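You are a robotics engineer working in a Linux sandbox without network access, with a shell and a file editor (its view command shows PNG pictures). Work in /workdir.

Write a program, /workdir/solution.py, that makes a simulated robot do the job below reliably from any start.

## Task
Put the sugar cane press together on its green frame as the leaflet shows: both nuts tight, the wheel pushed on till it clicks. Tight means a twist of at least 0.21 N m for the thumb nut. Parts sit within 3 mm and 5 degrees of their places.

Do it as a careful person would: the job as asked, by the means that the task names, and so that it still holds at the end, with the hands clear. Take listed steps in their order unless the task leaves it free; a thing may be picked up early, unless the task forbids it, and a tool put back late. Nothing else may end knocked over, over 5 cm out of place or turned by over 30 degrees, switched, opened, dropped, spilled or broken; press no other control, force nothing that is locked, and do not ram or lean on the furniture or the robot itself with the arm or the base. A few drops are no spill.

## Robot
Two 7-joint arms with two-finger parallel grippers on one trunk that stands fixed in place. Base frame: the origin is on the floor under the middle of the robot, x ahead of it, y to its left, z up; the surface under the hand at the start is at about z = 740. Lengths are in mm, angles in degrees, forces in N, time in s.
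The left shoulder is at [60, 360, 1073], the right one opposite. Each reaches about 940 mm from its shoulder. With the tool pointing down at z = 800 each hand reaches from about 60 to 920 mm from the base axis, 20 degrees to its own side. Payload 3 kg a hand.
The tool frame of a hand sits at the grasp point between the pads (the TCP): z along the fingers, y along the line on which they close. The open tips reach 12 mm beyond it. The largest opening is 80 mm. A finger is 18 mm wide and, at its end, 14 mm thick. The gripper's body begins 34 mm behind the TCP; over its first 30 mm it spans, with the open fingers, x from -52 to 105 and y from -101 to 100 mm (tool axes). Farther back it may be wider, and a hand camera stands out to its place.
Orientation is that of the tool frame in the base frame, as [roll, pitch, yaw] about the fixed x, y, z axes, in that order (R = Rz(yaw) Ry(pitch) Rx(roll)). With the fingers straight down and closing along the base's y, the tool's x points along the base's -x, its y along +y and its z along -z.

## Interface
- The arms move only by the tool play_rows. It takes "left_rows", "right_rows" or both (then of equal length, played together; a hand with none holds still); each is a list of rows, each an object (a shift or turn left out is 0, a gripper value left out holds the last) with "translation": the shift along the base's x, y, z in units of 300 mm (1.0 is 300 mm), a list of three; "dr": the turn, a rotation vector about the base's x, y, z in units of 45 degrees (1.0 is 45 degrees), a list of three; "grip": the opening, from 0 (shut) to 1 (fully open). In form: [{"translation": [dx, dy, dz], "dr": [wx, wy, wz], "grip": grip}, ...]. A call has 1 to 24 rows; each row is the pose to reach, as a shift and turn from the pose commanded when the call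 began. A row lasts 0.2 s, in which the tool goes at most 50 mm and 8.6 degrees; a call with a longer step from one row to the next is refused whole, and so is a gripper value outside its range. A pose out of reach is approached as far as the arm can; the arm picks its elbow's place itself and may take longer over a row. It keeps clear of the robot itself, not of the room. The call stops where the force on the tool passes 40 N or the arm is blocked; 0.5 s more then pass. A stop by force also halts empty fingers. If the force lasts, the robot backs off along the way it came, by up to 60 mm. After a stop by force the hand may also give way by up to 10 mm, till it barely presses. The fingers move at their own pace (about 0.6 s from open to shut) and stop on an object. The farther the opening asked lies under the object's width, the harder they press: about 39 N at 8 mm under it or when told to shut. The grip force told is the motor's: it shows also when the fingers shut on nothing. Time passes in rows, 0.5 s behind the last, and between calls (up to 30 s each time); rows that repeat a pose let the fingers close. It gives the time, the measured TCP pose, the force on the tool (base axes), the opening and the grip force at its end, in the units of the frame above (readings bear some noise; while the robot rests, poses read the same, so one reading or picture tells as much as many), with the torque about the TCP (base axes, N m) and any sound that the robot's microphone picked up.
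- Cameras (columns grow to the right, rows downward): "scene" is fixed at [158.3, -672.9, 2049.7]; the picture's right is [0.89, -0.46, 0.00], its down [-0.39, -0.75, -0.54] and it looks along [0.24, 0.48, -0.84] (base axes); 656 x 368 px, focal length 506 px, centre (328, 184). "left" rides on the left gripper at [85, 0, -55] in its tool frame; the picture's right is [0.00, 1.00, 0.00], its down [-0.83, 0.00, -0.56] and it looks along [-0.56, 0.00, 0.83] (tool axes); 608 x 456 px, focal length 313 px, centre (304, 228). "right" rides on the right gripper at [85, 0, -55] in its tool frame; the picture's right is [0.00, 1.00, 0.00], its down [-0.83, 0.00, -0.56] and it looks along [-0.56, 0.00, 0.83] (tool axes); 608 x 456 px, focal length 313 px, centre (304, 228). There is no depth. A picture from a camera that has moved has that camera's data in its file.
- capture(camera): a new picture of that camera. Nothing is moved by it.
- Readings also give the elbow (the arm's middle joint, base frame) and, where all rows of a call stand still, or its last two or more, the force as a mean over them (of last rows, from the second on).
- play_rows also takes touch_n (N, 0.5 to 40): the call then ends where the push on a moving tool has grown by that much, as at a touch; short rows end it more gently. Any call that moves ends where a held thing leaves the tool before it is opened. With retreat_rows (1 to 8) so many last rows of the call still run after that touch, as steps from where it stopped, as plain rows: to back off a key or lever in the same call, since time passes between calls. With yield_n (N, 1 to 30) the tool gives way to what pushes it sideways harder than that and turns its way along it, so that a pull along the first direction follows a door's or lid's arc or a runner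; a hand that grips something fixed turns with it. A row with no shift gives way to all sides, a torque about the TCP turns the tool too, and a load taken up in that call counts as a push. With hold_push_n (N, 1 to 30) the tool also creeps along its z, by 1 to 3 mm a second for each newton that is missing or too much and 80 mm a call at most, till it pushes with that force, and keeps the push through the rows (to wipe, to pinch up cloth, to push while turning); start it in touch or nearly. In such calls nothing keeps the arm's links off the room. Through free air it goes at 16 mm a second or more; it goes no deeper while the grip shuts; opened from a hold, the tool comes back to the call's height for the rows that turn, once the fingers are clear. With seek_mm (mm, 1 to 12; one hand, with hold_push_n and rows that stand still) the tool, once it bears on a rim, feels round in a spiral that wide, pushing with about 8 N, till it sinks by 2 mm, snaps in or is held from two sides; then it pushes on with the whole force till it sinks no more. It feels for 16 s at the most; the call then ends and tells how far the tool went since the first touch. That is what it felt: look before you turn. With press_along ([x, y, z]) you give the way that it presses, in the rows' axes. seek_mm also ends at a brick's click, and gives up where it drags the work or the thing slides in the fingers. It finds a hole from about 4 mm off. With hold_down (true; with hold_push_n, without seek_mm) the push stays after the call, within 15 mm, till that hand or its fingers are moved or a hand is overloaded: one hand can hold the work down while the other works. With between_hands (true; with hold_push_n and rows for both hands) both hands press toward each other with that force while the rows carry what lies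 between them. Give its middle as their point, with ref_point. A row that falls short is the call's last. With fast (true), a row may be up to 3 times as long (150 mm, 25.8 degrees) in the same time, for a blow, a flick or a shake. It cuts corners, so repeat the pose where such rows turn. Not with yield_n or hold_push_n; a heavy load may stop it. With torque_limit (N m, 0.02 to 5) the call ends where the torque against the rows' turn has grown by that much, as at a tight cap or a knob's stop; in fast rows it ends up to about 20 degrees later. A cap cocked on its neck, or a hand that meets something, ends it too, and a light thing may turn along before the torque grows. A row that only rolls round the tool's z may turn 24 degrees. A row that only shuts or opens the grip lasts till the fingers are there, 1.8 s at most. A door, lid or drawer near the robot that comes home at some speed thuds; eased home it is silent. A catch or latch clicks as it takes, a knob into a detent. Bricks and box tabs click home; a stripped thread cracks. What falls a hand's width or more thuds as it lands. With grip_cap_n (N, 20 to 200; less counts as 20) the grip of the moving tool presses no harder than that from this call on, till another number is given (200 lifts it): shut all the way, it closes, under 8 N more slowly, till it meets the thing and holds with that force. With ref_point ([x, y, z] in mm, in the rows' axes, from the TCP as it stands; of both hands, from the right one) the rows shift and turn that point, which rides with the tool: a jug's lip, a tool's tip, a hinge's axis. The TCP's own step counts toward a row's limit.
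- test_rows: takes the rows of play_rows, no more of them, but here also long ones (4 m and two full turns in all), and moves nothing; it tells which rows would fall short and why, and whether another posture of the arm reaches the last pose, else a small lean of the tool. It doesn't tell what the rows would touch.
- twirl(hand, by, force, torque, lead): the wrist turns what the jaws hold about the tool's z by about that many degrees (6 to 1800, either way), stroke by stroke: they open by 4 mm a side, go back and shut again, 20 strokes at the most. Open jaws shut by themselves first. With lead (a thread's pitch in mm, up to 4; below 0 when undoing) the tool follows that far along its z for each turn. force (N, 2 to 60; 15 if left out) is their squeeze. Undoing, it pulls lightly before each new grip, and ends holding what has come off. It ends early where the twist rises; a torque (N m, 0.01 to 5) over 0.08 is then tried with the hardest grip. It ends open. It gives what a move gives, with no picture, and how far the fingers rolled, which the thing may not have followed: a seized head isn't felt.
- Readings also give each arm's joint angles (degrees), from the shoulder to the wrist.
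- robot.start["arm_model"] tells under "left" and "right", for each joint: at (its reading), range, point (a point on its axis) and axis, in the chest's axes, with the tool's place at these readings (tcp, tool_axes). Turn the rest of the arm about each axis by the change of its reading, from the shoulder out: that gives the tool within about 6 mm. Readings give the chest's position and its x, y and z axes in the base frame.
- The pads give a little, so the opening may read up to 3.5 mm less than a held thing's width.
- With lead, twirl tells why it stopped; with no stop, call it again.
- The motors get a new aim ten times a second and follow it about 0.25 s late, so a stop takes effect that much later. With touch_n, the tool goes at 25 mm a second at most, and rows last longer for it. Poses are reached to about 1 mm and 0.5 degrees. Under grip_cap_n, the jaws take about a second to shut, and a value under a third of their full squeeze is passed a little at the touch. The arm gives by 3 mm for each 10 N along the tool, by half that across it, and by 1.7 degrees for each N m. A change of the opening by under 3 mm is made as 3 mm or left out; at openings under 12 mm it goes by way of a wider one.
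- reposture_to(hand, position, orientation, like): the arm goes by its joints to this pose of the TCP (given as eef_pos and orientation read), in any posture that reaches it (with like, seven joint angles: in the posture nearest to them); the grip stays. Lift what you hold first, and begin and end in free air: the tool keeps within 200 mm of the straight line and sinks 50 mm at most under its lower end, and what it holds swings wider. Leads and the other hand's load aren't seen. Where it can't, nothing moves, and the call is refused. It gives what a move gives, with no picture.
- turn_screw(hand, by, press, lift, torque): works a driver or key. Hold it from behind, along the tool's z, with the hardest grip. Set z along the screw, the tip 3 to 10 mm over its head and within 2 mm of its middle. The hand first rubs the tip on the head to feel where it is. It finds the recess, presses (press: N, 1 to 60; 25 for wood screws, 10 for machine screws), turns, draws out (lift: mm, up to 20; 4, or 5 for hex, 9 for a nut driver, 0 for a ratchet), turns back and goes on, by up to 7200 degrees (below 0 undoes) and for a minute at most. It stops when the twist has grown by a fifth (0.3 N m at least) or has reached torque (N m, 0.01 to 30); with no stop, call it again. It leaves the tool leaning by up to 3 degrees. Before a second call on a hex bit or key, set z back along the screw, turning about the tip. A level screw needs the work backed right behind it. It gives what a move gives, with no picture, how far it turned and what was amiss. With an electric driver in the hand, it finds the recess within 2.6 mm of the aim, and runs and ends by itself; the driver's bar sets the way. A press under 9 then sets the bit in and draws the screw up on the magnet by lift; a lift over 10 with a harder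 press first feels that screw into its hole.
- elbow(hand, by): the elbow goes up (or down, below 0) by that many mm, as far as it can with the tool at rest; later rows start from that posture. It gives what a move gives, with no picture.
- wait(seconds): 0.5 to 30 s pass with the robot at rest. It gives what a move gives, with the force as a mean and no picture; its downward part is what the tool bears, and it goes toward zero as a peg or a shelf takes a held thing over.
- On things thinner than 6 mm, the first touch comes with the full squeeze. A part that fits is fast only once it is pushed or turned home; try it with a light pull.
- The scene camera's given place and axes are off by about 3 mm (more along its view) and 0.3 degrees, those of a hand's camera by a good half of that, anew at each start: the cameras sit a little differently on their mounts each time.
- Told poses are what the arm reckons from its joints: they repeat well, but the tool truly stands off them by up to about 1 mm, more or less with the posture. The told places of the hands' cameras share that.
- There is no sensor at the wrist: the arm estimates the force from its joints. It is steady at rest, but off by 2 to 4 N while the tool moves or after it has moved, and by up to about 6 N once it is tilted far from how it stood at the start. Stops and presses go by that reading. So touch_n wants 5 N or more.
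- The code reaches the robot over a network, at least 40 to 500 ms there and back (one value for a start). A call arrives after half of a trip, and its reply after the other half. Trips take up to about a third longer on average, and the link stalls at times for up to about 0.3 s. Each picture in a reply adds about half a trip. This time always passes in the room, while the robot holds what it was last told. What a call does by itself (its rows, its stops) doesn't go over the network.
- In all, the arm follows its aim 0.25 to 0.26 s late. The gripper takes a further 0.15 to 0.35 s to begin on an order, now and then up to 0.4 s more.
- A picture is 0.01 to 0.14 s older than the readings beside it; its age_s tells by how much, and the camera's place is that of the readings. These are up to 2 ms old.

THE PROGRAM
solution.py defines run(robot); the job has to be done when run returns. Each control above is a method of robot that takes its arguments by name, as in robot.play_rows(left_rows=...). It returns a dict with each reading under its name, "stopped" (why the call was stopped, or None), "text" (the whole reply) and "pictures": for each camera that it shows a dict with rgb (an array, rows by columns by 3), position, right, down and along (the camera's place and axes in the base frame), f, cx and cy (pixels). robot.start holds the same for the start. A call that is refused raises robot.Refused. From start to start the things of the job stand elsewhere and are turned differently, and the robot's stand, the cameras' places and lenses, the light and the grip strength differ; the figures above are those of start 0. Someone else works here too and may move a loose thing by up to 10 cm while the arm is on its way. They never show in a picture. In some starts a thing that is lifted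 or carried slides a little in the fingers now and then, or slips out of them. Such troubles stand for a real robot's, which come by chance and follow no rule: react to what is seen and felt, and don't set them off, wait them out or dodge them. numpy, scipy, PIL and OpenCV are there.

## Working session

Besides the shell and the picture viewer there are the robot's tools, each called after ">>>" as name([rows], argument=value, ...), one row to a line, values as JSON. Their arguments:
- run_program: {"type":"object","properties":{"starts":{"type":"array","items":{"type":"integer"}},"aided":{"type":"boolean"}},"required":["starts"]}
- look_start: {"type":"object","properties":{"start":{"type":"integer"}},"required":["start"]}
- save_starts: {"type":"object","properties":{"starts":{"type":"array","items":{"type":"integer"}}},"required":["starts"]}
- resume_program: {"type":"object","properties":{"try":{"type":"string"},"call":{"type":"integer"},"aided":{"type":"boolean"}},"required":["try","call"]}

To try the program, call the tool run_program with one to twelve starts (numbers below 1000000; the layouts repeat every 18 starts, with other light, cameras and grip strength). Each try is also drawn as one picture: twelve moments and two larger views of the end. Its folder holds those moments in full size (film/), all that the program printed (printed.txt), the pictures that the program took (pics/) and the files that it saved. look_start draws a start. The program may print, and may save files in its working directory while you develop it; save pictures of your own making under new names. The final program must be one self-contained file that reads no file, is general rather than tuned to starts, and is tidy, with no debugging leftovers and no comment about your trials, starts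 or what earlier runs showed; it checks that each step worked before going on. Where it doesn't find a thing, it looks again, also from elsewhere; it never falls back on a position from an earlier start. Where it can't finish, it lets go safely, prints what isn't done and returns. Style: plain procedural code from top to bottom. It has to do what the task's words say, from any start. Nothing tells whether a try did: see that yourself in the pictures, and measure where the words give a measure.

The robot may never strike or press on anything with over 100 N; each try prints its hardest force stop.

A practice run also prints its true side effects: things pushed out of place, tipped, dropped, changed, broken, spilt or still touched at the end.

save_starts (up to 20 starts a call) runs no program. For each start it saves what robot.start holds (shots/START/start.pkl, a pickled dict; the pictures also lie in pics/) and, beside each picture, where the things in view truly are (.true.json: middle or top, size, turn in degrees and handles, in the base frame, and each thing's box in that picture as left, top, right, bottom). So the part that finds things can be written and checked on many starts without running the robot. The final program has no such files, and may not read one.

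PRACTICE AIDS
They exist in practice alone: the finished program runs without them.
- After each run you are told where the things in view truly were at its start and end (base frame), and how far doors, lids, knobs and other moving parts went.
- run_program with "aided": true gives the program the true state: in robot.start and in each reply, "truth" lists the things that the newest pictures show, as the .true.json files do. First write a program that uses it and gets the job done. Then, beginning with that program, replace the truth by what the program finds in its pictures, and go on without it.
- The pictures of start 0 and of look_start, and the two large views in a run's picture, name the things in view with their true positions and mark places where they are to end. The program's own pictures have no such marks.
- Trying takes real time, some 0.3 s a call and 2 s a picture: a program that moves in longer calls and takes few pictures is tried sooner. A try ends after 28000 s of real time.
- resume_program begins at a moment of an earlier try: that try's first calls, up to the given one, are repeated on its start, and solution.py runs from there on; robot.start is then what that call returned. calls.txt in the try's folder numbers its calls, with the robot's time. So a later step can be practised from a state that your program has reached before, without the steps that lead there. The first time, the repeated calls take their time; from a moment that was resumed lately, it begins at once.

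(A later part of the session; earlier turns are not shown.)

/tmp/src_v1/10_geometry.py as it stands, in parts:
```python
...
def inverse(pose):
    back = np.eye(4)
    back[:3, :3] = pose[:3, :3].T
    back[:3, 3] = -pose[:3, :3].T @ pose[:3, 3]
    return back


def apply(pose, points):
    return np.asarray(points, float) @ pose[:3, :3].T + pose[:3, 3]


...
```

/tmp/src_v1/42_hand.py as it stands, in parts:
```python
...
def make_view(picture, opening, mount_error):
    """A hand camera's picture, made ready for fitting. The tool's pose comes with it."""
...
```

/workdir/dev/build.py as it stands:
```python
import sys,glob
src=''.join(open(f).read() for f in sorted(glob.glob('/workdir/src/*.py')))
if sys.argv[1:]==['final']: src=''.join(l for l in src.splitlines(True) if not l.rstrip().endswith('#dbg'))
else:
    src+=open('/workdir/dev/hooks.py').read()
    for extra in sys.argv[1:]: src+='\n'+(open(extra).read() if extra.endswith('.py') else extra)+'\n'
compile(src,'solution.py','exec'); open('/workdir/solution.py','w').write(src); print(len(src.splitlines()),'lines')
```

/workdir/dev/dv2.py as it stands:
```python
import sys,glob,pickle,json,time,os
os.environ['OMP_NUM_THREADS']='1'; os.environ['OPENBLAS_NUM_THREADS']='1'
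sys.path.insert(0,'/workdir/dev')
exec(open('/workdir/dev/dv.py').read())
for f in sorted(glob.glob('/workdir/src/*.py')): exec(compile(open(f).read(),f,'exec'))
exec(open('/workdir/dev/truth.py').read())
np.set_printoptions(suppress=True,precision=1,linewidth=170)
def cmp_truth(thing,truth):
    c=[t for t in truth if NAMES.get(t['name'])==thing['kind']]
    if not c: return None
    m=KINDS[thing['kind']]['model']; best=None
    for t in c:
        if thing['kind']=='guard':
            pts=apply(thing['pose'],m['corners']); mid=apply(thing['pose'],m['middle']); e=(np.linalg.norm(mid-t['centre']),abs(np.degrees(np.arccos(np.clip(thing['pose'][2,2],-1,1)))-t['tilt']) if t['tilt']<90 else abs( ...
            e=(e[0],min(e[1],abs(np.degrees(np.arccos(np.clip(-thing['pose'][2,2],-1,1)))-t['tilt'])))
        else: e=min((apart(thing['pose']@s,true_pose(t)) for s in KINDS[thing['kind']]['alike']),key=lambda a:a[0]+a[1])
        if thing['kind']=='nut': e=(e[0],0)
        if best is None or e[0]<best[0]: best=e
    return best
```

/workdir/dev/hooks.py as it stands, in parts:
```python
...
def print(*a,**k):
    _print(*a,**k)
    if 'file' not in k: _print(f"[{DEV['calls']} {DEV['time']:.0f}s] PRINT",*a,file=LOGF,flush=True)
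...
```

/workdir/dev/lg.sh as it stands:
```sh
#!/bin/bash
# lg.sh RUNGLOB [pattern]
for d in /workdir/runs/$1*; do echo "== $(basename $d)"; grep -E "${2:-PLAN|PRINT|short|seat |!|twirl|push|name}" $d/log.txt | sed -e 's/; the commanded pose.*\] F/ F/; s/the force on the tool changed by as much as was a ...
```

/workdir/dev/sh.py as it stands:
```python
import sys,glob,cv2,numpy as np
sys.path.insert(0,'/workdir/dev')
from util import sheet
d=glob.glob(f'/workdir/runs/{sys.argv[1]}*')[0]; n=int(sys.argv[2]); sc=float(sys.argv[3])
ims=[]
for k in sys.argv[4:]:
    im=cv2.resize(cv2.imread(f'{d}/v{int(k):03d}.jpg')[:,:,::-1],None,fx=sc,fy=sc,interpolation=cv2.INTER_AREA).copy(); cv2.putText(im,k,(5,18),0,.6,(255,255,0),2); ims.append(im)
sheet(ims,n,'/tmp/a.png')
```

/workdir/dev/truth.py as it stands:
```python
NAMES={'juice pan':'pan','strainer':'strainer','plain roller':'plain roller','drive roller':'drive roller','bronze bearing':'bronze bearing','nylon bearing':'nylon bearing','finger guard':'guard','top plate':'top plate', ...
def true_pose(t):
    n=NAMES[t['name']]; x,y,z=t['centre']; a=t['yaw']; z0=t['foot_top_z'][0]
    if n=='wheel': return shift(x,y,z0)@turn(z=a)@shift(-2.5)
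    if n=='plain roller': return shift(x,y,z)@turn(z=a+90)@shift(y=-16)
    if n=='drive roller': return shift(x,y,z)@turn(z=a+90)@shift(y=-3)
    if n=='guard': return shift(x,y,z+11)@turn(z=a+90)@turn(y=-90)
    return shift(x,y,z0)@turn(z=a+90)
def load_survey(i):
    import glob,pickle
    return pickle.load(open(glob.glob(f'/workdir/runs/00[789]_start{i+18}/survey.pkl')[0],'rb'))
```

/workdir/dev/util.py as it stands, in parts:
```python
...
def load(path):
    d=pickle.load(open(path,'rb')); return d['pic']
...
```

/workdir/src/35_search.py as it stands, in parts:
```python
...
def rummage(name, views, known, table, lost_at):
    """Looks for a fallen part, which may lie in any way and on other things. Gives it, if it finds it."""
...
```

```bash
    for arm in arms_in_turn(cell) * 2:
        try:
            if arm["load"]:
                put_down(cell, arm)
            travel(cell, arm, arm["home"])
        except Setback as setback:
            print(f"Setback: {setback}.")


def run(robot):
    cell, steps = set_up(robot), list(STEPS)
    try:
        survey(cell)
        while steps and do_step(cell, *steps[0]):
            steps.pop(0)
    except Setback as setback:
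        print(f"Setback: {setback}.")
    rest_arms(cell)
    for doubt in cell["doubts"]:
        print(f"Not sure: {doubt}.")
    print("Not done: " + ", ".join(name for name, _ in steps) + "." if steps else "All parts of the press are in their places.")
''')

D='dev/hooks.py'
sub(D,'def EXTRA(cell,arm): pass','''def EXTRA(cell,arm): pass
def LOGOFFER(spot,offers): pass
def LOGLOST(cell,arm,thing):
    p=(arm['now']@arm['hold'])[:3,3]; LOG('LOST',thing['kind'],'from pick',p-thing['came_from'][:3,3],'in frame',apply(inverse(cell['frame']['pose']),p))
def LOGRUMMAGE(cell,name,views):
    DEV['t1']=time.process_time()
    pickle.dump(dict(name=name,views=[{k:v[k] for k in('tool','pose','f','centre','rgb','blind','id')} for v in views],known=[{k:t[k] for k in('kind','pose','seated','fallen')} for t in cell['things']],table=cell['table'],lost_at=cell['lost']['pose'][:3,3],truth=DEV.get('all',[]),
      arms={h:{k:v for k,v in a.items() if k!='load'} for h,a in cell['arms'].items()}),open(f"r{DEV['calls']:03d}.pkl",'wb'))
def LOGFOUND(cell,name,views):
    t=cell['things'][-1]; dt=f"{time.process_time()-DEV['t1']:.0f}s"
    if missing(cell,[name]) and t['kind']!=name: return LOG('RUMMAGE',name,'NONE',dt)
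    L=inverse(cell['frame']['pose'])@t['pose']; DEV['now']=DEV.get('all',[])
    LOG('RUMMAGE',name,L[:3,3],'up',L[2,:3],t['merit'],truth_of(t,t['pose']),dt)
    for v in views[:4]: draw(v,[(KINDS[name]['model'],t['pose'],neighbours(cell,t))],f"v{v['id']:03d}.jpg")''')
sub(D,"""            if name=='capture' and 'truth' in r: DEV['now']=r['truth']""","""            if name=='capture' and 'truth' in r:
                DEV['now']=r['truth']; names={t['name'] for t in r['truth']}; DEV['all']=r['truth']+[t for t in DEV.get('all',[]) if t['name'] not in names]""")
E
python /tmp/e1.py && cat > dev/drop.py <<'E'
# provoked drops (practice only): DROPS = {kind: fraction of the carry}
import random
DROPPED=set()
_fit_in=fit_in
def fit_in(cell,station,seat):
    arm=station['arm']; name=arm['load']['kind']; key=(name,tuple(seat[:3,3]))
    rng=random.Random(str((key,cell['frame']['pose'][:3,3].round(1).tolist())))
    if key not in DROPPED and rng.random()<DROP_CHANCE.get(name,DROP_CHANCE.get('*',0)):
        DROPPED.add(key); qs=[arm['posture']]+route(cell,arm,station['lifted'])
        if len(qs)>1:
            path=np.vstack([np.linspace(a,b,30) for a,b in zip(qs,qs[1:])]); P=arm_chain(arm,path)[2][:,:3,3]
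            s=np.r_[0,np.cumsum(np.linalg.norm(np.diff(P,axis=0),axis=1))]; f=rng.uniform(*DROP_RANGE)
            k=min(np.searchsorted(s,f*s[-1]),len(s)-1); k0=np.searchsorted(s,max(s[k]-90,0))
            for q in qs[1:k0//30+1]+[path[k0]]:
                if np.abs(q-arm['posture']).max()>1: swing(cell,arm,q)
            T0=arm_chain(arm,path[k0][None])[2][0]; T1=arm_chain(arm,path[k][None])[2][0]; way=(T1-T0)[:3,3]; spin=turn_vector(T1@inverse(T0))
            n=max(4,int(np.linalg.norm(spin)/8)+1)
            rows=[dict(translation=list(way*(j+1)/n/300),dr=list(spin*(j+1)/n/45)) for j in range(n)]
            for r in rows[-2:]: r['grip']=min(1,(arm['width']+16)/80)
            LOG('DROP',name,f)
            command(cell,arm,'play_rows',**{arm['hand']+'_rows':rows}); command(cell,arm,'wait',seconds=1); lose_load(cell,arm)
    return _fit_in(cell,station,seat)
E
python dev/build.py && python - <<'E'
import time; t=time.time()
exec(open('/workdir/dev/dv2.py').read())
print(time.time()-t)
for n,k in KINDS.items():
    if 'grips' in k: print(n,len(k['grips']),len(k['spare']),len(any_lies(k)))
E
```

```text
1792 lines
3.2117626667022705
pan 28 33 54
strainer 10 22 54
plain roller 20 22 9
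drive roller 20 22 9
bronze bearing 70 20 27
nylon bearing 56 48 54
guard 68 30 54
top plate 6 56 54
nut 16 20 12
wheel 12 54 108
```

```bash
cd /workdir; cat dev/t_search.py; ls runs/018_start0/pics | tail -20; ls runs/018_start0/*.pkl
```

```text
exec(open('/workdir/dev/dv2.py').read())
GROUPS=[['leaflet'],['wheel','guard'],['top plate'],['pan','strainer'],['plain roller','drive roller'],['rest','stand'],['bronze bearing']*2+['nut']*2,['nylon bearing']*2]
for i in map(int,sys.argv[1:]):
    d=load_survey(i); t0=time.time(); truth={}
    err={h:find_mount_error([d['start']['pictures'][h],d[s]['pic']]) for h,s in (('left','s3'),('right','s0'))}
    views=[make_view(d[f's{s}']['pic'],80,err[d[f's{s}']['hand']]) for s in range(5)]
    for s in range(5):
        for t in d[f's{s}']['truth']: truth[t['name'],tuple(t['centre'])]=t
    truth=list(truth.values())
    table=dict(z=740,low=(200,-350),high=(900,350))
    known=search(['frame'],views[:1],[],table)
    if not known: print(i,'NO FRAME'); continue
    F,sh=fit(KINDS['frame']['model'],known[0]['pose'],views,np.array([5,5,3,.1,.1,3])); known[0]['pose']=F
    table=dict(z=F[2,3],low=F[:2,3]+(-270,-590),high=F[:2,3]+(445,605))
    out=f'{i} {err["left"][:3,3]}{err["right"][:3,3]} F{F[:3,3]} {heading(F):.1f} {sh:.2f} |'
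    for g in GROUPS:
        f=search(g,views,known,table); known+=f
        if len(f)<len(g): out+=f' MISSING{[n for n in set(g) if g.count(n)>[a["kind"] for a in f].count(n)]}'
        for a in f:
            e=cmp_truth(a,truth); out+=f' {a["kind"][:3]}{a["merit"]*100:.0f}'+(f'!({e[0]:.0f},{e[1]:.0f})' if e and (e[0]>4 or e[1]>4) else '')
    print(out,f'{time.time()-t0:.0f}s',flush=True)
    pickle.dump(known,open(f'/workdir/dev/known{i}.pkl','wb'))
092_right.json
092_right.png
094_right.json
094_right.png
097_right.json
097_right.png
099_right.json
099_right.png
102_left.json
102_left.png
105_left.json
105_left.png
107_left.json
107_left.png
109_left.json
109_left.png
113_right.json
113_right.png
115_right.json
115_right.png
runs/018_start0/h022.pkl
runs/018_start0/h029.pkl
runs/018_start0/h044.pkl
```

```bash
cd /workdir; (python dev/t_search.py 0 9 > /tmp/o1 2>&1 &); cat > /tmp/t1.py <<'E'
exec(open('/workdir/dev/dv2.py').read())
def LOGOFFER(spot,offers):
    b=max(offers,key=lambda o:o['merit']); print(spot,b['pose'][:3,3],b['pose'][2,:3],round(b['merit'],2),time.time()-t0)
d=pickle.load(open('/workdir/runs/018_start0/h044.pkl','rb'))
known=[t for t in d['things'] if t['kind']!='pan']; F=known[0]['pose']
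table=dict(z=F[2,3],low=F[:2,3]+(-265,-603),high=F[:2,3]+(445,605))
import os
fs=sorted(glob.glob('/workdir/runs/018_start0/pics/*.json')); print([os.path.basename(f) for f in fs])
views=[]
for f in fs:
    n=os.path.basename(f)[:-5]
    if 'true' in n or not 60<int(n[:3])<100: continue
    j=json.load(open(f)); j['rgb']=cv2.imread(f[:-5]+'.png')[:,:,::-1].copy()
    if 'f' not in j: print(j.keys())
    views.append(make_view(j,0 if 'left' in n else 80,np.eye(4)))
t0=time.time()
r=rummage('pan',views,known,table,F[:3,3]+(-30,40,200))
print([(apply(inverse(F),t['pose'][:3,3]),t['merit']) for t in r])
E
python /tmp/t1.py 2>&1 | tail -30; sleep 20; cat /tmp/o1
```

```text
['000_left.json', '000_right.json', '000_scene.json', '004_right.json', '006_right.json', '008_right.json', '012_left.json', '015_left.json', '020_left.json', '023_left.json', '028_left.json', '040_left.json', '046_left.json', '052_left.json', '054_left.json', '059_left.json', '065_left.json', '067_left.json', '071_right.json', '073_right.json', '076_right.json', '078_right.json', '082_left.json', '084_left.json', '086_left.json', '089_left.json', '092_right.json', '094_right.json', '097_right.json', '099_right.json', '102_left.json', '105_left.json', '107_left.json', '109_left.json', '113_right.json', '115_right.json']
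[682.   50.2 757.2] [636.5  54.6 769.6] [ 0.1  0.  -1. ] 0.0 1.6534464359283447
[ 882.  -545.8  757.2] [ 874.2 -600.8  745.8] [ 0.1 -0.1  1. ] 0.0 1.8009700775146484
[ 962.  -545.8  757.2] [ 906.1 -599.8  744.9] [ 0.1 -0.1  1. ] 0.0 1.947340488433838
[614.   46.2 767.2] [613.1  44.  758.3] [0. 0. 1.] 0.53 2.4216527938842773
[550.   58.2 767.3] [606.8  43.1 758. ] [0. 0. 1.] 0.65 2.906214714050293
[678.   54.2 757.2] [621.3  46.4 776.1] [ 0.   0.2 -1. ] 0.41 3.410371780395508
[586.   82.2 742.3] [609.9  44.6 759.1] [0. 0. 1.] 0.6 3.8721470832824707
[690.9 187.1 784. ] [644.6 228.2 807.1] [ 0.1  0.2 -1. ] 0.31 4.375616550445557
[(array([-9.2,  0.9, 15.7]), np.float64(0.6500099526851116))]
```

```bash
cd /workdir; sleep 15; cat /tmp/o1; python dev/build.py
```

```text
0 [-2.3 -0.3  1.8][ 0.4  1.6 -0.7] F[615.   39.1 740.8] 0.1 0.58 | lea87 gua73 whe68 top69 str75 pan63 pla52 dri48 sta71 res62 nut74 bro68 nut67 bro59 nyl68 nyl63 29s
1792 lines
```

>>> run_program(starts=[36,40,43], aided=true)

```text
start 36: the program ran to its end; ended at 1180 s after 497 calls; force stops 0; side effects: none; picture: runs/019_start36/film.png
truly, at the start (base frame, mm): juice pan middle [415.0, 75.0, 755.0], turned 179.0 degrees; strainer middle [455.0, 485.0, 758.0], turned -139.0 degrees; plain roller middle [631.0, 286.0, 776.0], turned -103.0 degrees; drive roller middle [704.0, 256.0, 776.0], turned -103.0 degrees; bronze bearing middle [684.0, -94.0, 764.0], turned -138.0 degrees; nylon bearing middle [454.0, -73.0, 755.0], turned -153.0 degrees; bronze bearing middle [525.0, 155.0, 764.0], turned 36.0 degrees; nylon bearing middle [610.0, -170.0, 755.0], turned -105.0 degrees; finger guard middle [703.0, 11.0, 753.0], turned -57.0 degrees; top plate middle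 [407.0, -294.0, 754.0], turned -90.0 degrees; thumb nut middle [413.0, 340.0, 748.0], turned 12.0 degrees; thumb nut middle [510.0, -108.0, 748.0], turned -114.0 degrees; hand wheel middle [567.0, -315.0, 772.0], turned -64.0 degrees; roller rest middle [666.0, 262.0, 759.0], turned -103.0 degrees; guard stand middle [700.0, -290.0, 754.0], turned -90.0 degrees
truly, at the end (base frame, mm): juice pan middle [579.0, 40.0, 767.0], turned 90.0 degrees; strainer middle [579.0, 40.0, 774.0], turned 90.0 degrees; plain roller middle [615.0, 56.0, 825.0], turned 180.0 degrees; drive roller middle [615.0, 45.0, 877.0], turned -179.0 degrees; bronze bearing middle [615.0, 104.0, 851.0], turned 90.0 degrees; bronze bearing middle [615.0, -23.0, 851.0], turned -90.0 degrees; nylon bearing middle [615.0, -23.0, 890.0], turned -89.0 degrees; finger guard middle [560.0, 39.0, 852.0], turned 90.0 degrees; top plate middle [616.0, 40.0, 919.0], turned -90.0 degrees; thumb nut middle [641.0, -23.0, 921.0], turned -34.0 degrees; thumb nut middle [589.0, 103.0, 921.0], turned -102.0 degrees; hand wheel middle [616.0, -76.0, 874.0], turned -180.0 degrees
Setback: the wheel did not go in.
Setback: the wheel did not go in.
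Setback: the wheel did not go in.
Setback: the wheel did not go in.
Setback: the wheel did not go in.
Setback: the wheel did not go in.
All parts of the press are in their places.

start 40: the program ran to its end; ended at 1129 s after 444 calls; force stops 0; side effects: none; picture: runs/019_start40/film.png
truly, at the start (base frame, mm): juice pan middle [412.0, 177.0, 755.0], turned -97.0 degrees; strainer middle [421.0, 394.0, 758.0], turned 100.0 degrees; plain roller middle [581.0, 295.0, 776.0], turned -84.0 degrees; drive roller middle [659.0, 289.0, 776.0], turned -84.0 degrees; bronze bearing middle [585.0, -245.0, 764.0], turned -86.0 degrees; nylon bearing middle [367.0, -109.0, 755.0], turned -82.0 degrees; bronze bearing middle [429.0, -216.0, 764.0], turned -4.0 degrees; nylon bearing middle [381.0, 46.0, 755.0], turned 9.0 degrees; finger guard middle [660.0, -240.0, 753.0], turned -88.0 degrees; top plate middle [363.0, -359.0, 754.0], turned -87.0 degrees; thumb nut middle [363.0, -18.0, 748.0], turned 168.0 degrees; thumb nut middle [593.0, 141.0, 748.0], turned -115.0 degrees; hand wheel middle [511.0, -385.0, 772.0], turned -72.0 degrees; roller rest middle [621.0, 283.0, 759.0], turned -84.0 degrees; guard stand middle [680.0, -381.0, 754.0], turned -80.0 degrees; leaflet middle [854.0, -61.0, 873.0], turned -85.0 degrees
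truly, at the end (base frame, mm): juice pan middle [530.0, -10.0, 767.0], turned -90.0 degrees; strainer middle [530.0, -10.0, 774.0], turned 90.0 degrees; plain roller middle [565.0, 7.0, 825.0], turned 180.0 degrees; drive roller middle [565.0, -5.0, 877.0], turned 1.0 degrees; bronze bearing middle [565.0, 54.0, 851.0], turned -90.0 degrees; nylon bearing middle [565.0, -73.0, 890.0], turned -90.0 degrees; bronze bearing middle [565.0, -73.0, 851.0], turned 90.0 degrees; nylon bearing middle [565.0, 54.0, 890.0], turned 90.0 degrees; finger guard middle [511.0, -11.0, 852.0], turned 90.0 degrees; top plate middle [566.0, -10.0, 919.0], turned -90.0 degrees; thumb nut middle [591.0, -73.0, 921.0], turned 70.0 degrees; thumb nut middle [539.0, 53.0, 921.0], turned 74.0 degrees; hand wheel middle [566.0, -126.0, 874.0], turned 1.0 degrees
Setback: the nut is out of the fingers.
Setback: the pan is not where it was.
Setback: the nut could not be taken where it lay.
Setback: the nut is out of the fingers.
All parts of the press are in their places.

start 43: the program ran to its end; ended at 1048 s after 383 calls; force stops 0; side effects: none; picture: runs/019_start43/film.png
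truly, at the start (base frame, mm): juice pan middle [419.0, 188.0, 755.0], turned -118.0 degrees; strainer middle [439.0, 430.0, 758.0], turned -2.0 degrees; plain roller middle [586.0, 297.0, 776.0], turned -98.0 degrees; drive roller middle [661.0, 273.0, 776.0], turned -98.0 degrees; bronze bearing middle [583.0, 146.0, 764.0], turned -96.0 degrees; nylon bearing middle [602.0, -155.0, 755.0], turned 93.0 degrees; bronze bearing middle [420.0, -80.0, 764.0], turned -118.0 degrees; nylon bearing middle [353.0, 73.0, 755.0], turned 134.0 degrees; finger guard middle [749.0, -152.0, 753.0], turned 120.0 degrees; top plate middle [359.0, -369.0, 754.0], turned -88.0 degrees; thumb nut middle [475.0, -178.0, 748.0], turned 94.0 degrees; thumb nut middle [339.0, -54.0, 748.0], turned 68.0 degrees; hand wheel middle [540.0, -324.0, 772.0], turned -80.0 degrees; guard stand middle [682.0, -216.0, 754.0], turned -87.0 degrees; roller rest middle [622.0, 275.0, 759.0], turned -98.0 degrees; leaflet middle [846.0, 124.0, 873.0], turned -87.0 degrees
truly, at the end (base frame, mm): juice pan middle [529.0, -11.0, 767.0], turned 90.0 degrees; strainer middle [530.0, -11.0, 774.0], turned -90.0 degrees; plain roller middle [565.0, 6.0, 825.0], turned -180.0 degrees; drive roller middle [565.0, -6.0, 877.0], turned -180.0 degrees; bronze bearing middle [565.0, 53.0, 851.0], turned -90.0 degrees; nylon bearing middle [565.0, 53.0, 890.0], turned -90.0 degrees; bronze bearing middle [565.0, -74.0, 851.0], turned -90.0 degrees; nylon bearing middle [565.0, -73.0, 890.0], turned 90.0 degrees; finger guard middle [511.0, -9.0, 852.0], turned -90.0 degrees; top plate middle [565.0, -10.0, 919.0], turned -90.0 degrees; thumb nut middle [591.0, -73.0, 921.0], turned 90.0 degrees; thumb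 nut middle [539.0, 53.0, 921.0], turned -164.0 degrees; hand wheel middle [566.0, -126.0, 874.0], turned 1.0 degrees
All parts of the press are in their places.
```

```bash
cd /workdir; dev/lg.sh 019_start36 '.' 190 | sed -n '/PLAN wheel/,$p' | grep -v "frame \[" | head -90
```

```text
[352 953s] PLAN wheel r#4 c2.0 o14 b110 t0 > r#4 c2.3 o14 b110 t90 cpu123
[356 962s]   again wheel [-0.8  1.5  0.1  0.1 -0.  -0.1] 0.63 true[-0.1  0.9  0.8] tilt0
[356 962s]   again wheel [-0.  0.  0.  0. -0.  0.] 0.63 true[-0.1  0.9  0.8] tilt0
[358 968s]   again wheel [-0.3 -0.1 -0.1  0.   0.1  0.3] 0.5 true[0.2 0.9 0.9] tilt0
[358 968s]   again wheel [ 0.2  0.   0.1 -0.  -0.  -0.3] 0.55 true[-0.   0.9  0.8] tilt0
[362 976s]   hold wheel [ 0.4 -0.1 -1.   0.2 -0.3  0.2] 0.47 true[1.  0.1 0.5] tilt0
[365 981s]   hold wheel [-0. -0.  0.  0. -0.  0.] 0.45 true[0.8 0.2 1.3] tilt89
[367 982s]   hold wheel [-0. -0.  0. -0.  0. -0.] 0.44 true[ 1.5 -0.2  1.5] tilt91
[369 984s]   hold wheel [-0. -0.  0. -0.  0.  0.] 0.45 true[ 0.3 -0.2  1.5] tilt90
[372 988s]   hold wheel [ 0. -0.  0. -0. -0.  0.] 0.45 true[0.8 0.3 1.6] tilt90
[374 990s]   hold wheel [-0. -0.  0.  0.  0. -0.] 0.43 true[ 0.6 -0.7  1.2] tilt90
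[376 993s]  ! right {'touch_n': 7} row 7 (right hand): touch F [0.5, 0.2, 2.5] w 28.8  
[376 993s] short 14.86 [  0.3 -14.9   2.1]
[377 994s]  ! right {'touch_n': 14, 'yield_n': 4} row 5 (right hand): touch F [3.3, -0.9, 1.9] w 28.8  
[377 994s] short 14.96 [  0.6 -15.    1.4]
[379 997s] PRINT Setback: the wheel did not go in.
[380 997s]   hold wheel [ 0.2  0.  -0.1 -0.1  1.6  0.1] 0.48 true[ 1.2 -0.3  1.2] tilt92
[382 999s]   hold wheel [ 0. -0.  0.  0.  0.  0.] 0.48 true[ 1.  -0.5  1.2] tilt90
[384 1002s]   hold wheel [ 0. -0.  0. -0.  0. -0.] 0.44 true[1.  0.4 0.9] tilt90
[386 1006s]  ! right {'touch_n': 7} row 7 (right hand): touch F [4.3, -0.2, 3.3] w 28.8  
[386 1006s] short 16.92 [  0.4 -16.9   1.5]
[387 1008s]  ! right {'touch_n': 14, 'yield_n': 4} row 4 (right hand): touch F [3.5, -0.5, 2.5] w 28.8  
[387 1008s] short 17.32 [  0.7 -17.3   1. ]
[389 1010s] PRINT Setback: the wheel did not go in.
[390 1010s]   hold wheel [-0. -0.  0. -0.  0.  0.] 0.45 true[ 0.5 -0.4  1.6] tilt90
[392 1012s]   hold wheel [ 0. -0.  0. -0. -0. -0.] 0.44 true[ 1.4 -0.1  1.3] tilt91
[395 1016s]   hold wheel [ 0. -0.  0.  0. -0. -0.] 0.41 true[ 1.1 -0.4  1.5] tilt90
[397 1020s]  ! right {'touch_n': 7} row 7 (right hand): touch F [3.6, 0.2, 2.9] w 28.8  
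[397 1020s] short 16.63 [  0.7 -16.6   1.1]
[398 1021s]  ! right {'touch_n': 14, 'yield_n': 4} row 4 (right hand): touch F [3.7, 0.7, 3.5] w 28.8  
[398 1021s] short 16.83 [  1.2 -16.8   0.7]
[400 1024s] PRINT Setback: the wheel did not go in.
[403 1029s]   hold wheel [-0. -0.  0.  0.  0.  0.] 0.41 true[ 1.1 -0.5  0.8] tilt1
[405 1036s]  ! right {'touch_n': 5} row 10 (right hand): touch F [1.3, 0.5, 0.0] w 28.8  
[408 1039s]   again wheel [ 0.1 -0.4 -0.2  0.  -0.   0.5] 0.6 true[0.8 0.3 1. ] tilt0
[408 1039s] PLAN wheel r#1 c2.1 o14 b110 t0 > r#1 c2.3 o14 b110 t90 cpu130
[411 1043s]   again wheel [ 0.3 -0.   0.1 -0.   0.1  0. ] 0.6 true[0.5 0.3 0.9] tilt0
[411 1043s]   again wheel [ 0.   0.   0.  -0.   0.1 -0. ] 0.6 true[0.4 0.3 0.8] tilt0
[413 1048s]   again wheel [-0.3  0.1  0.2 -0.1 -0.  -0.1] 0.54 true[0.8 0.2 0.6] tilt0
[413 1048s]   again wheel [ 0.2 -0.1 -0.2 -0.  -0.   0.1] 0.56 true[0.6 0.3 0.8] tilt0
[417 1055s]   hold wheel [ 0.1 -0.2 -0.7  0.3  0.3 -0.2] 0.44 true[0.9 0.1 0.3] tilt0
[420 1060s]   hold wheel [ 0.2  0.  -0.3  0.  -0.3 -0.2] 0.48 true[1.  0.2 0.9] tilt90
[422 1062s]   hold wheel [ 0.  0. -0. -0.  0. -0.] 0.47 true[ 1.3 -0.5  1.8] tilt90
[425 1066s]   hold wheel [-0. -0.  0. -0. -0.  0.] 0.47 true[ 0.2 -0.5  2. ] tilt90
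[427 1068s]   hold wheel [-0.  0.  0. -0.  0. -0.] 0.48 true[ 0.3 -0.3  1.3] tilt90
[429 1071s]  ! right {'touch_n': 7} row 7 (right hand): touch F [2.9, 1.3, 1.1] w 29.7  
[429 1071s] short 15.95 [  0.4 -16.    0.7]
[430 1073s]  ! right {'touch_n': 14, 'yield_n': 4} row 5 (right hand): touch F [2.1, -0.7, 3.5] w 29.7  
[430 1073s] short 8.75 [ 1.2 -8.8  1.7]
[432 1076s] PRINT Setback: the wheel did not go in.
[434 1077s]   hold wheel [-0.6  0.1 -0.1 -0.1  6.4 -0.1] 0.36 true[ 0.6 -0.4  0.8] tilt98
[436 1081s]   hold wheel [-0.2  0.  -0.2  0.   1.  -0.1] 0.47 true[ 0.5 -0.3  1.3] tilt91
[438 1082s]   hold wheel [ 0. -0.  0.  0. -0.  0.] 0.46 true[ 0.3 -0.2  1.1] tilt90
[441 1086s]   hold wheel [ 0. -0.  0.  0.  0.  0.] 0.46 true[ 0.8 -0.   1.5] tilt90
[443 1088s]   hold wheel [ 0.  0.  0.  0. -0.  0.] 0.46 true[ 0.7 -0.4  1.4] tilt90
[445 1089s]   hold wheel [-0.  0.  0. -0.  0. -0.] 0.46 true[ 0.6 -0.4  1.5] tilt90
[447 1093s]  ! right {'touch_n': 7} row 7 (right hand): touch F [2.2, 1.1, 0.5] w 29.7  
[447 1093s] short 14.61 [  0.6 -14.6   1.3]
[448 1094s]  ! right {'touch_n': 14, 'yield_n': 4} row 6 (right hand): touch F [1.9, -0.8, 2.6] w 29.7  
[448 1094s] short 8.01 [ 0.6 -8.   2. ]
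[450 1098s] PRINT Setback: the wheel did not go in.
[451 1098s]   hold wheel [-0.6  0.  -0.  -0.   5.5 -0.1] 0.42 true[ 0.7 -0.6  1.4] tilt96
[453 1100s]   hold wheel [ 0. -0.  0.  0.  0.  0.] 0.43 true[0.3 0.4 0.6] tilt91
[455 1101s]   hold wheel [ 0.  0.  0. -0. -0. -0.] 0.43 true[ 0.6 -0.1  1.2] tilt90
[458 1105s]   hold wheel [ 0. -0.  0.  0.  0. -0.] 0.41 true[ 0.4 -0.4  0.9] tilt91
[460 1109s]  ! right {'touch_n': 7} row 7 (right hand): touch F [5.0, -1.7, 2.1] w 29.7  
[460 1109s] short 15.02 [  0.9 -15.    1.5]
[461 1110s]  ! right {'touch_n': 14, 'yield_n': 4} row 5 (right hand): touch F [2.2, -0.5, 2.0] w 29.7  
[461 1110s] short 14.22 [  1.1 -14.2   1.5]
[463 1113s] PRINT Setback: the wheel did not go in.
[466 1119s]   hold wheel [-0.6 -0.1  0.1  0.1  2.3 -0.1] 0.42 true[0.3 0.6 1. ] tilt3
[468 1126s]  ! right {'touch_n': 5} row 11 (right hand): touch F [1.4, 0.1, -2.2] w 29.7  
[471 1129s]   again wheel [ 0.2 -1.  -0.6 -0.2 -0.1 -0.6] 0.58 true[0.5 1.2 1.3] tilt0
[471 1129s] PLAN wheel r#7 c2.1 o14 b110 t0 > r#7 c2.4 o14 b110 t90 cpu141
[474 1135s]   again wheel [ 0.2  0.5  0.3  0.2 -0.1  0.1] 0.57 true[0.4 0.7 1.1] tilt0
[474 1135s]   again wheel [ 0.   0.   0.   0.1 -0.   0.1] 0.57 true[0.4 0.8 1.1] tilt0
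[476 1140s]   again wheel [-0.1  0.4  0.5 -0.2 -0.1  0. ] 0.5 true[0.6 0.3 0.6] tilt0
[476 1140s]   again wheel [ 0.  -0.1 -0.   0.1 -0.  -0.1] 0.53 true[0.6 0.5 0.6] tilt0
[480 1146s]   hold wheel [ 0.4 -0.1 -0.5  0.3  0.3 -0.2] 0.46 true[0.7 0.5 0.1] tilt0
[483 1151s]   hold wheel [0. 0. 0. 0. 0. 0.] 0.45 true[ 1.3 -0.6  1.8] tilt90
[485 1153s]   hold wheel [ 0. -0.  0.  0.  0.  0.] 0.44 true[0.6 0.2 1.4] tilt90
[488 1157s]   hold wheel [ 0. -0.  0. -0.  0.  0.] 0.39 true[ 0.9 -0.7  1.1] tilt90
[490 1163s]  ! right {'touch_n': 7} row 7 (right hand): touch F [2.1, 0.8, 3.1] w 28.8  
[490 1163s] short 15.31 [  1.2 -15.3   2.3]
[491 1164s] short 1.81 [ 0.9 -1.8  2.4]
[492 1168s]  ! right {'hold_push_n': 18, 'press_along': [np.float64(0.00015781099836070087), np.float64(0.9999998068324687), np.float64(-0.0006011910800738225)]} None [] F [1.7, -17.4, 12.2]
[493 1172s]  ! right {'hold_push_n': 30, 'press_along': [np.float64(0.00015781099836070087), np.float64(0.9999998068324687), np.float64(-0.0006011910800738225)]} None ['heard: snap'] F [-2.0
[493 1172s] fast True
[496 1176s]   seat wheel [1.2 1.  2.3 0.1 1.1 0.7] 0.49 true[0.1 0.2 1.9] tilt90
[497 1180s] PRINT All parts of the press are in their places.
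```

```bash
cd /workdir; dev/lg.sh 019_start40 'PLAN|PRINT|LOST|RUMM|found|twirl|hold_push|left the' 190;  dev/lg.sh 019 'seat ' 190 | awk '{print}' | cut -d']' -f2- | tr '\n' ' ' | fold -w 4000 | head -c 200
```

```text
== 019_start40
[12 18s] found leaflet [853.8 -61.6 741.1] 0.8
[12 18s] found guard [ 659.7 -241.   763. ] 0.71
[12 18s] found wheel [ 510.2 -382.5  740.8] 0.68
[12 18s] found top plate [ 364.  -359.   740.8] 0.67
[12 18s] found strainer [420.9 392.6 740.8] 0.79
[12 18s] found pan [413.7 175.4 740.7] 0.72
[12 18s] found plain roller [581.9 277.3 776.9] 0.48
[12 18s] found drive roller [662.7 285.6 776.9] 0.38
[12 18s] found stand [ 679.8 -380.9  741. ] 0.63
[12 18s] found rest [620.7 281.5 740.9] 0.63
[12 18s] found nut [592.9 140.2 740.8] 0.71
[12 18s] found bronze bearing [ 429.6 -216.4  741. ] 0.56
[12 18s] found bronze bearing [ 585.5 -245.1  740.9] 0.53
[12 18s] found nut [363.2 -18.9 740.6] 0.6
[12 18s] found nylon bearing [380.5  44.8 740.4] 0.67
[12 18s] found nylon bearing [ 367.2 -109.1  740.7] 0.65
[12 18s] PLAN nut l#5 c2.7 o14 b110 t0 ASIDE l#5 c7.6 o14 b110 t0 cpu59
[26 76s]  ! left {'touch_n': 7.0} row 10 (left hand): the held thing left the tool F [-0.9, 0.8, -0.3] w 0.0  
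[26 76s] LOST nut from pick [186.3  90.3  10.1] in frame [214.7 240.7   9.8]
[26 76s] PRINT Setback: the nut is out of the fingers.
[37 93s] RUMMAGE nut [215.  240.7   0.9] up [-0. -0.  1.] 0.72 true[ 0.8  0.9 -1.3] tilt0 3s
[37 93s] PLAN pan r#7 c2.7 o14 b110 t0 > r#7 c2.2 o14 b110 t0 cpu86
[42 129s] PRINT Setback: the pan is not where it was.
[52 145s] found pan [457.  145.  740.4] 0.66
[52 145s] PLAN pan l#2 c2.3 o14 b110 t0 > l#2 c2.2 o14 b110 t0 cpu91
[74 186s] PLAN strainer l#7 c2.5 o34 b110 t0 > l#7 c4.3 o34 b110 t18 cpu93
[104 232s] PLAN plain roller l#2 c2.1 o14 b110 t15 > l#2 c2.3 o14 b110 t0 cpu97
[127 273s] PLAN bronze bearing r#17 c1.7 o14 b110 t0 > r#17 c3.0 o14 b110 t0 cpu104
[153 319s] PLAN bronze bearing r#17 c2.1 o14 b110 t0 > r#17 c2.8 o14 b110 t0 cpu109
[176 360s] PLAN drive roller l#2 c1.7 o14 b110 t15 > l#2 c1.7 o14 b110 t15 cpu113
[202 403s] PLAN nylon bearing l#3 c1.9 o14 b110 t0 > l#3 c5.1 o5 b110 t0 cpu123
[224 445s] PLAN nylon bearing r#39 c2.4 o14 b110 t15 > r#39 c5.1 o14 b110 t15 cpu131
[247 485s] PLAN guard r#86 c2.8 o9 b110 t14 HAND l#2 c3.5 o9 b110 t0 cpu137
[258 511s]  ! refused reposture_to it found no way there; nothing moved
[282 559s] PLAN top plate l#7 c3.9 o14 b110 t0 > l#7 c2.1 o14 b110 t0 cpu140
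[304 591s] PLAN nut l#0 c2.8 o14 b110 t1 > l#0 c2.5 o14 b110 t0 cpu143
[327 690s]  ! twirl left {'by': 1800, 'force': 35, 'torque': 0.4, 'lead': 1.25} None [] F [0.8, 1.1, 0.2] w 44.0 1100.0 [538.8, 52.8, 935.8]
[329 752s]  ! twirl left {'by': 1800, 'force': 35, 'torque': 0.4, 'lead': 1.25} None [] F [0.6, 1.7, -0.7] w 44.0 930.0 [538.6, 52.7, 932.2]
[331 779s]  ! twirl left {'by': 1800, 'force': 35, 'torque': 0.4, 'lead': 1.25} the twist at the wrist rose to the torque asked for [] F [0.6, 1.5, -0.5] w 44.0 138.0 [538.5, 52.9, 932.0]
[334 782s] PLAN nut r#5 c3.8 o14 b110 t0 ASIDE r#5 c7.0 o14 b110 t0 cpu152
[354 826s] PRINT Setback: the nut could not be taken where it lay.
[354 826s] PLAN nut r#0 c2.4 o14 b110 t0 > r#0 c2.5 o14 b110 t0 cpu156
[364 844s]  ! reposture_to right {} stopped (right hand): the held thing left the tool F [0.3, -2.6, 0.3] w 0.0  
[364 844s] LOST nut from pick [ 17.1  -1.8 161.2] in frame [-172.4  -17.5  160.2]
[364 844s] PRINT Setback: the nut is out of the fingers.
[376 863s] RUMMAGE nut [-142.3   63.1   -0.6] up [ 0. -0.  1.] 0.73 true[ 0.3  0.5 -0.6] tilt0 2s
[376 863s] PLAN nut r#0 c3.2 o14 b110 t0 > r#0 c2.5 o14 b110 t0 cpu161
[404 971s]  ! twirl right {'by': 1800, 'force': 35, 'torque': 0.4, 'lead': 1.25} None [] F [1.1, -1.9, -2.0] w 44.0 1070.0 [591.1, -73.5, 935.9]
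[406 1035s]  ! twirl right {'by': 1800, 'force': 35, 'torque': 0.4, 'lead': 1.25} None [] F [1.2, -1.4, 0.1] w 44.0 890.0 [591.2, -73.5, 932.0]
[408 1072s]  ! twirl right {'by': 1800, 'force': 35, 'torque': 0.4, 'lead': 1.25} the twist at the wrist rose to the torque asked for [] F [0.8, -2.8, -0.4] w 44.3 230.0 [591.0, -72.9, 931.1
[411 1074s] PLAN wheel r#4 c2.1 o14 b110 t0 > r#4 c2.3 o14 b110 t90 cpu165
[438 1117s]  ! right {'hold_push_n': 18, 'press_along': [np.float64(0.00014751671007345556), np.float64(0.9999999723483961), np.float64(-0.00018314482612069152)]} None [] F [-1.9, -16.0, -2.
[439 1121s]  ! right {'hold_push_n': 30, 'press_along': [np.float64(0.00014751671007345556), np.float64(0.9999999723483961), np.float64(-0.00018314482612069152)]} None ['heard: snap'] F [-7.
[443 1128s] PRINT All parts of the press are in their places.
== 019_start36    seat pan [-0.7 -0.3  1.  -0.  -0.3  0.2] 0.79 true[1.5 0.5 2.1] tilt0    seat strainer [ 0.2 -0.9  0.4 -0.7 -0.3  0.4] 0.8 true[0.6 0.9 2. ] tilt0    seat plain roller [ 0.2 -0.6 -0.
```

```bash
cd /workdir; dev/lg.sh 019_start36 'frame \[|short' 190 | sed -n '/^\[36[0-9] /,$p' | head -24; for r in 019_start40 019_start43 018_start2 018_start9 016_start1 016_start6; do dev/lg.sh $r '.' 170 | sed -n '/PLAN wheel/,$p' | grep -E "short|hold_push|seat wheel" | sed 's/.press_along.*]}//' ; echo; done; python dev/sh.py 019_start36 2 0.8 369 374 380 496
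```

```text
[365 981s]    frame [-0.7  0.6  0.9] [ 0.1 -0.2 -0. ] 0.64
[367 982s]    frame [-0.7  0.7 -0.3] [-0.1 -0.1  0.1] 0.54
[369 984s]    frame [-0.5  0.8 -0.6] [-0.1 -0.1  0.1] 0.56
[372 988s]    frame [-0.5  0.7  0.3] [ 0.  -0.1  0. ] 0.52
[374 990s]    frame [-0.4  0.7  0.5] [ 0.  -0.1  0. ] 0.53
[376 993s] short 14.86 [  0.3 -14.9   2.1]
[377 994s] short 14.96 [  0.6 -15.    1.4]
[380 997s]    frame [-0.8  0.4 -0.4] [-0.1 -0.1  0.1] 0.55
[382 999s]    frame [-0.5  0.8 -0.2] [-0.1 -0.1  0.1] 0.59
[384 1002s]    frame [-0.2  0.6 -0.1] [-0.1  0.  -0.1] 0.53
[386 1006s] short 16.92 [  0.4 -16.9   1.5]
[387 1008s] short 17.32 [  0.7 -17.3   1. ]
[390 1010s]    frame [-0.5  0.6 -0.2] [-0.1 -0.1  0.1] 0.57
[392 1012s]    frame [-0.5  0.4 -0.4] [-0.1 -0.1  0.1] 0.54
[395 1016s]    frame [-0.2  0.6  0.3] [ 0. -0.  0.] 0.51
[397 1020s] short 16.63 [  0.7 -16.6   1.1]
[398 1021s] short 16.83 [  1.2 -16.8   0.7]
[420 1060s]    frame [-0.6  0.5  0.1] [-0. -0.  0.] 0.57
[422 1062s]    frame [-0.8  0.2 -0.1] [-0. -0.  0.] 0.57
[425 1066s]    frame [-0.4  0.2  0.3] [-0.   0.   0.1] 0.56
[427 1068s]    frame [-0.5  0.1  0.1] [-0.1  0.   0.1] 0.59
[429 1071s] short 15.95 [  0.4 -16.    0.7]
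[430 1073s] short 8.75 [ 1.2 -8.8  1.7]
[434 1077s]    frame [-0.5  0.3  0.1] [-0. -0.  0.] 0.52
[437 1114s] short -0.7 [ 0.   0.7 -0. ]
[438 1117s]  ! right {'hold_push_n': 18,  None []
[439 1121s]  ! right {'hold_push_n': 30,  None ['
[442 1125s]   seat wheel [ 1.   1.3  2.2  0.4 -0.5  0.4] 0.55 true[0.3 0.3 0.3] tilt90

[376 1032s] short 14.26 [ -0.1 -14.3   1.6]
[377 1034s] short 0.46 [-0.  -0.5  2.1]
[378 1038s]  ! right {'hold_push_n': 18,  None [] F 
[379 1041s]  ! right {'hold_push_n': 30,  None ['hea
[382 1045s]   seat wheel [ 1.2  1.1  2.1  0.2 -1.5  0.5] 0.53 true[-0.4  0.4  1. ] tilt90

[379 1116s] short -0.7 [-0.   0.7  0. ]
[380 1120s]  ! right {'hold_push_n': 18,  None ['he
[383 1124s]   seat wheel [ 0.9  0.4 -0.4 -0.2 -0.   0. ] 0.61 true[ 0.3 -0.4  3.5] tilt90

[442 1207s] short -0.7 [-0.   0.7  0. ]
[443 1211s]  ! right {'hold_push_n': 18,  None [] F [-
[444 1215s]  ! right {'hold_push_n': 30,  None ['heard
[447 1219s]   seat wheel [ 0.5  1.1  0.3  0.2 -0.8  0.4] 0.53 true[ 0.1 -0.8  0.9] tilt90

[379 1027s] short -0.7
[380 1031s]  ! right {'hold_push_n': 12} None [] F [-1.3, -10.9, 3.8] w 29.7 time_s: 1030.7
[382 1035s]  ! right {'hold_push_n': 20} None [] F [-2.3, -19.3, 8.1] w 29.7 time_s: 1034.8
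[384 1039s]  ! right {'hold_push_n': 30} None ['heard: snap'] F [-0.9, -26.9, 11.0] w 29.7 time_s: 1038.7
[388 1043s]   seat wheel [ 0.7  1.6 -0.9  1.4  0.2  0.1] 0.27 true[0.4 0.2 5.3] tilt90

[373 1102s] short 2.05
[374 1106s]  ! right {'hold_push_n': 12} None [] F [2.4, -8.1, 8.2] w 29.6 time_s: 1106.2
[376 1111s]  ! right {'hold_push_n': 20} None [] F [0.9, -16.4, 12.0] w 29.6 time_s: 1110.7
[378 1115s]  ! right {'hold_push_n': 30} None [] F [-1.0, -25.4, 16.5] w 29.6 time_s: 1115.2
[382 1120s]   seat wheel [-0.   1.4  0.4  0.8  0.3  0.1] 0.25 true[-3.   0.1  4.5] tilt90
```

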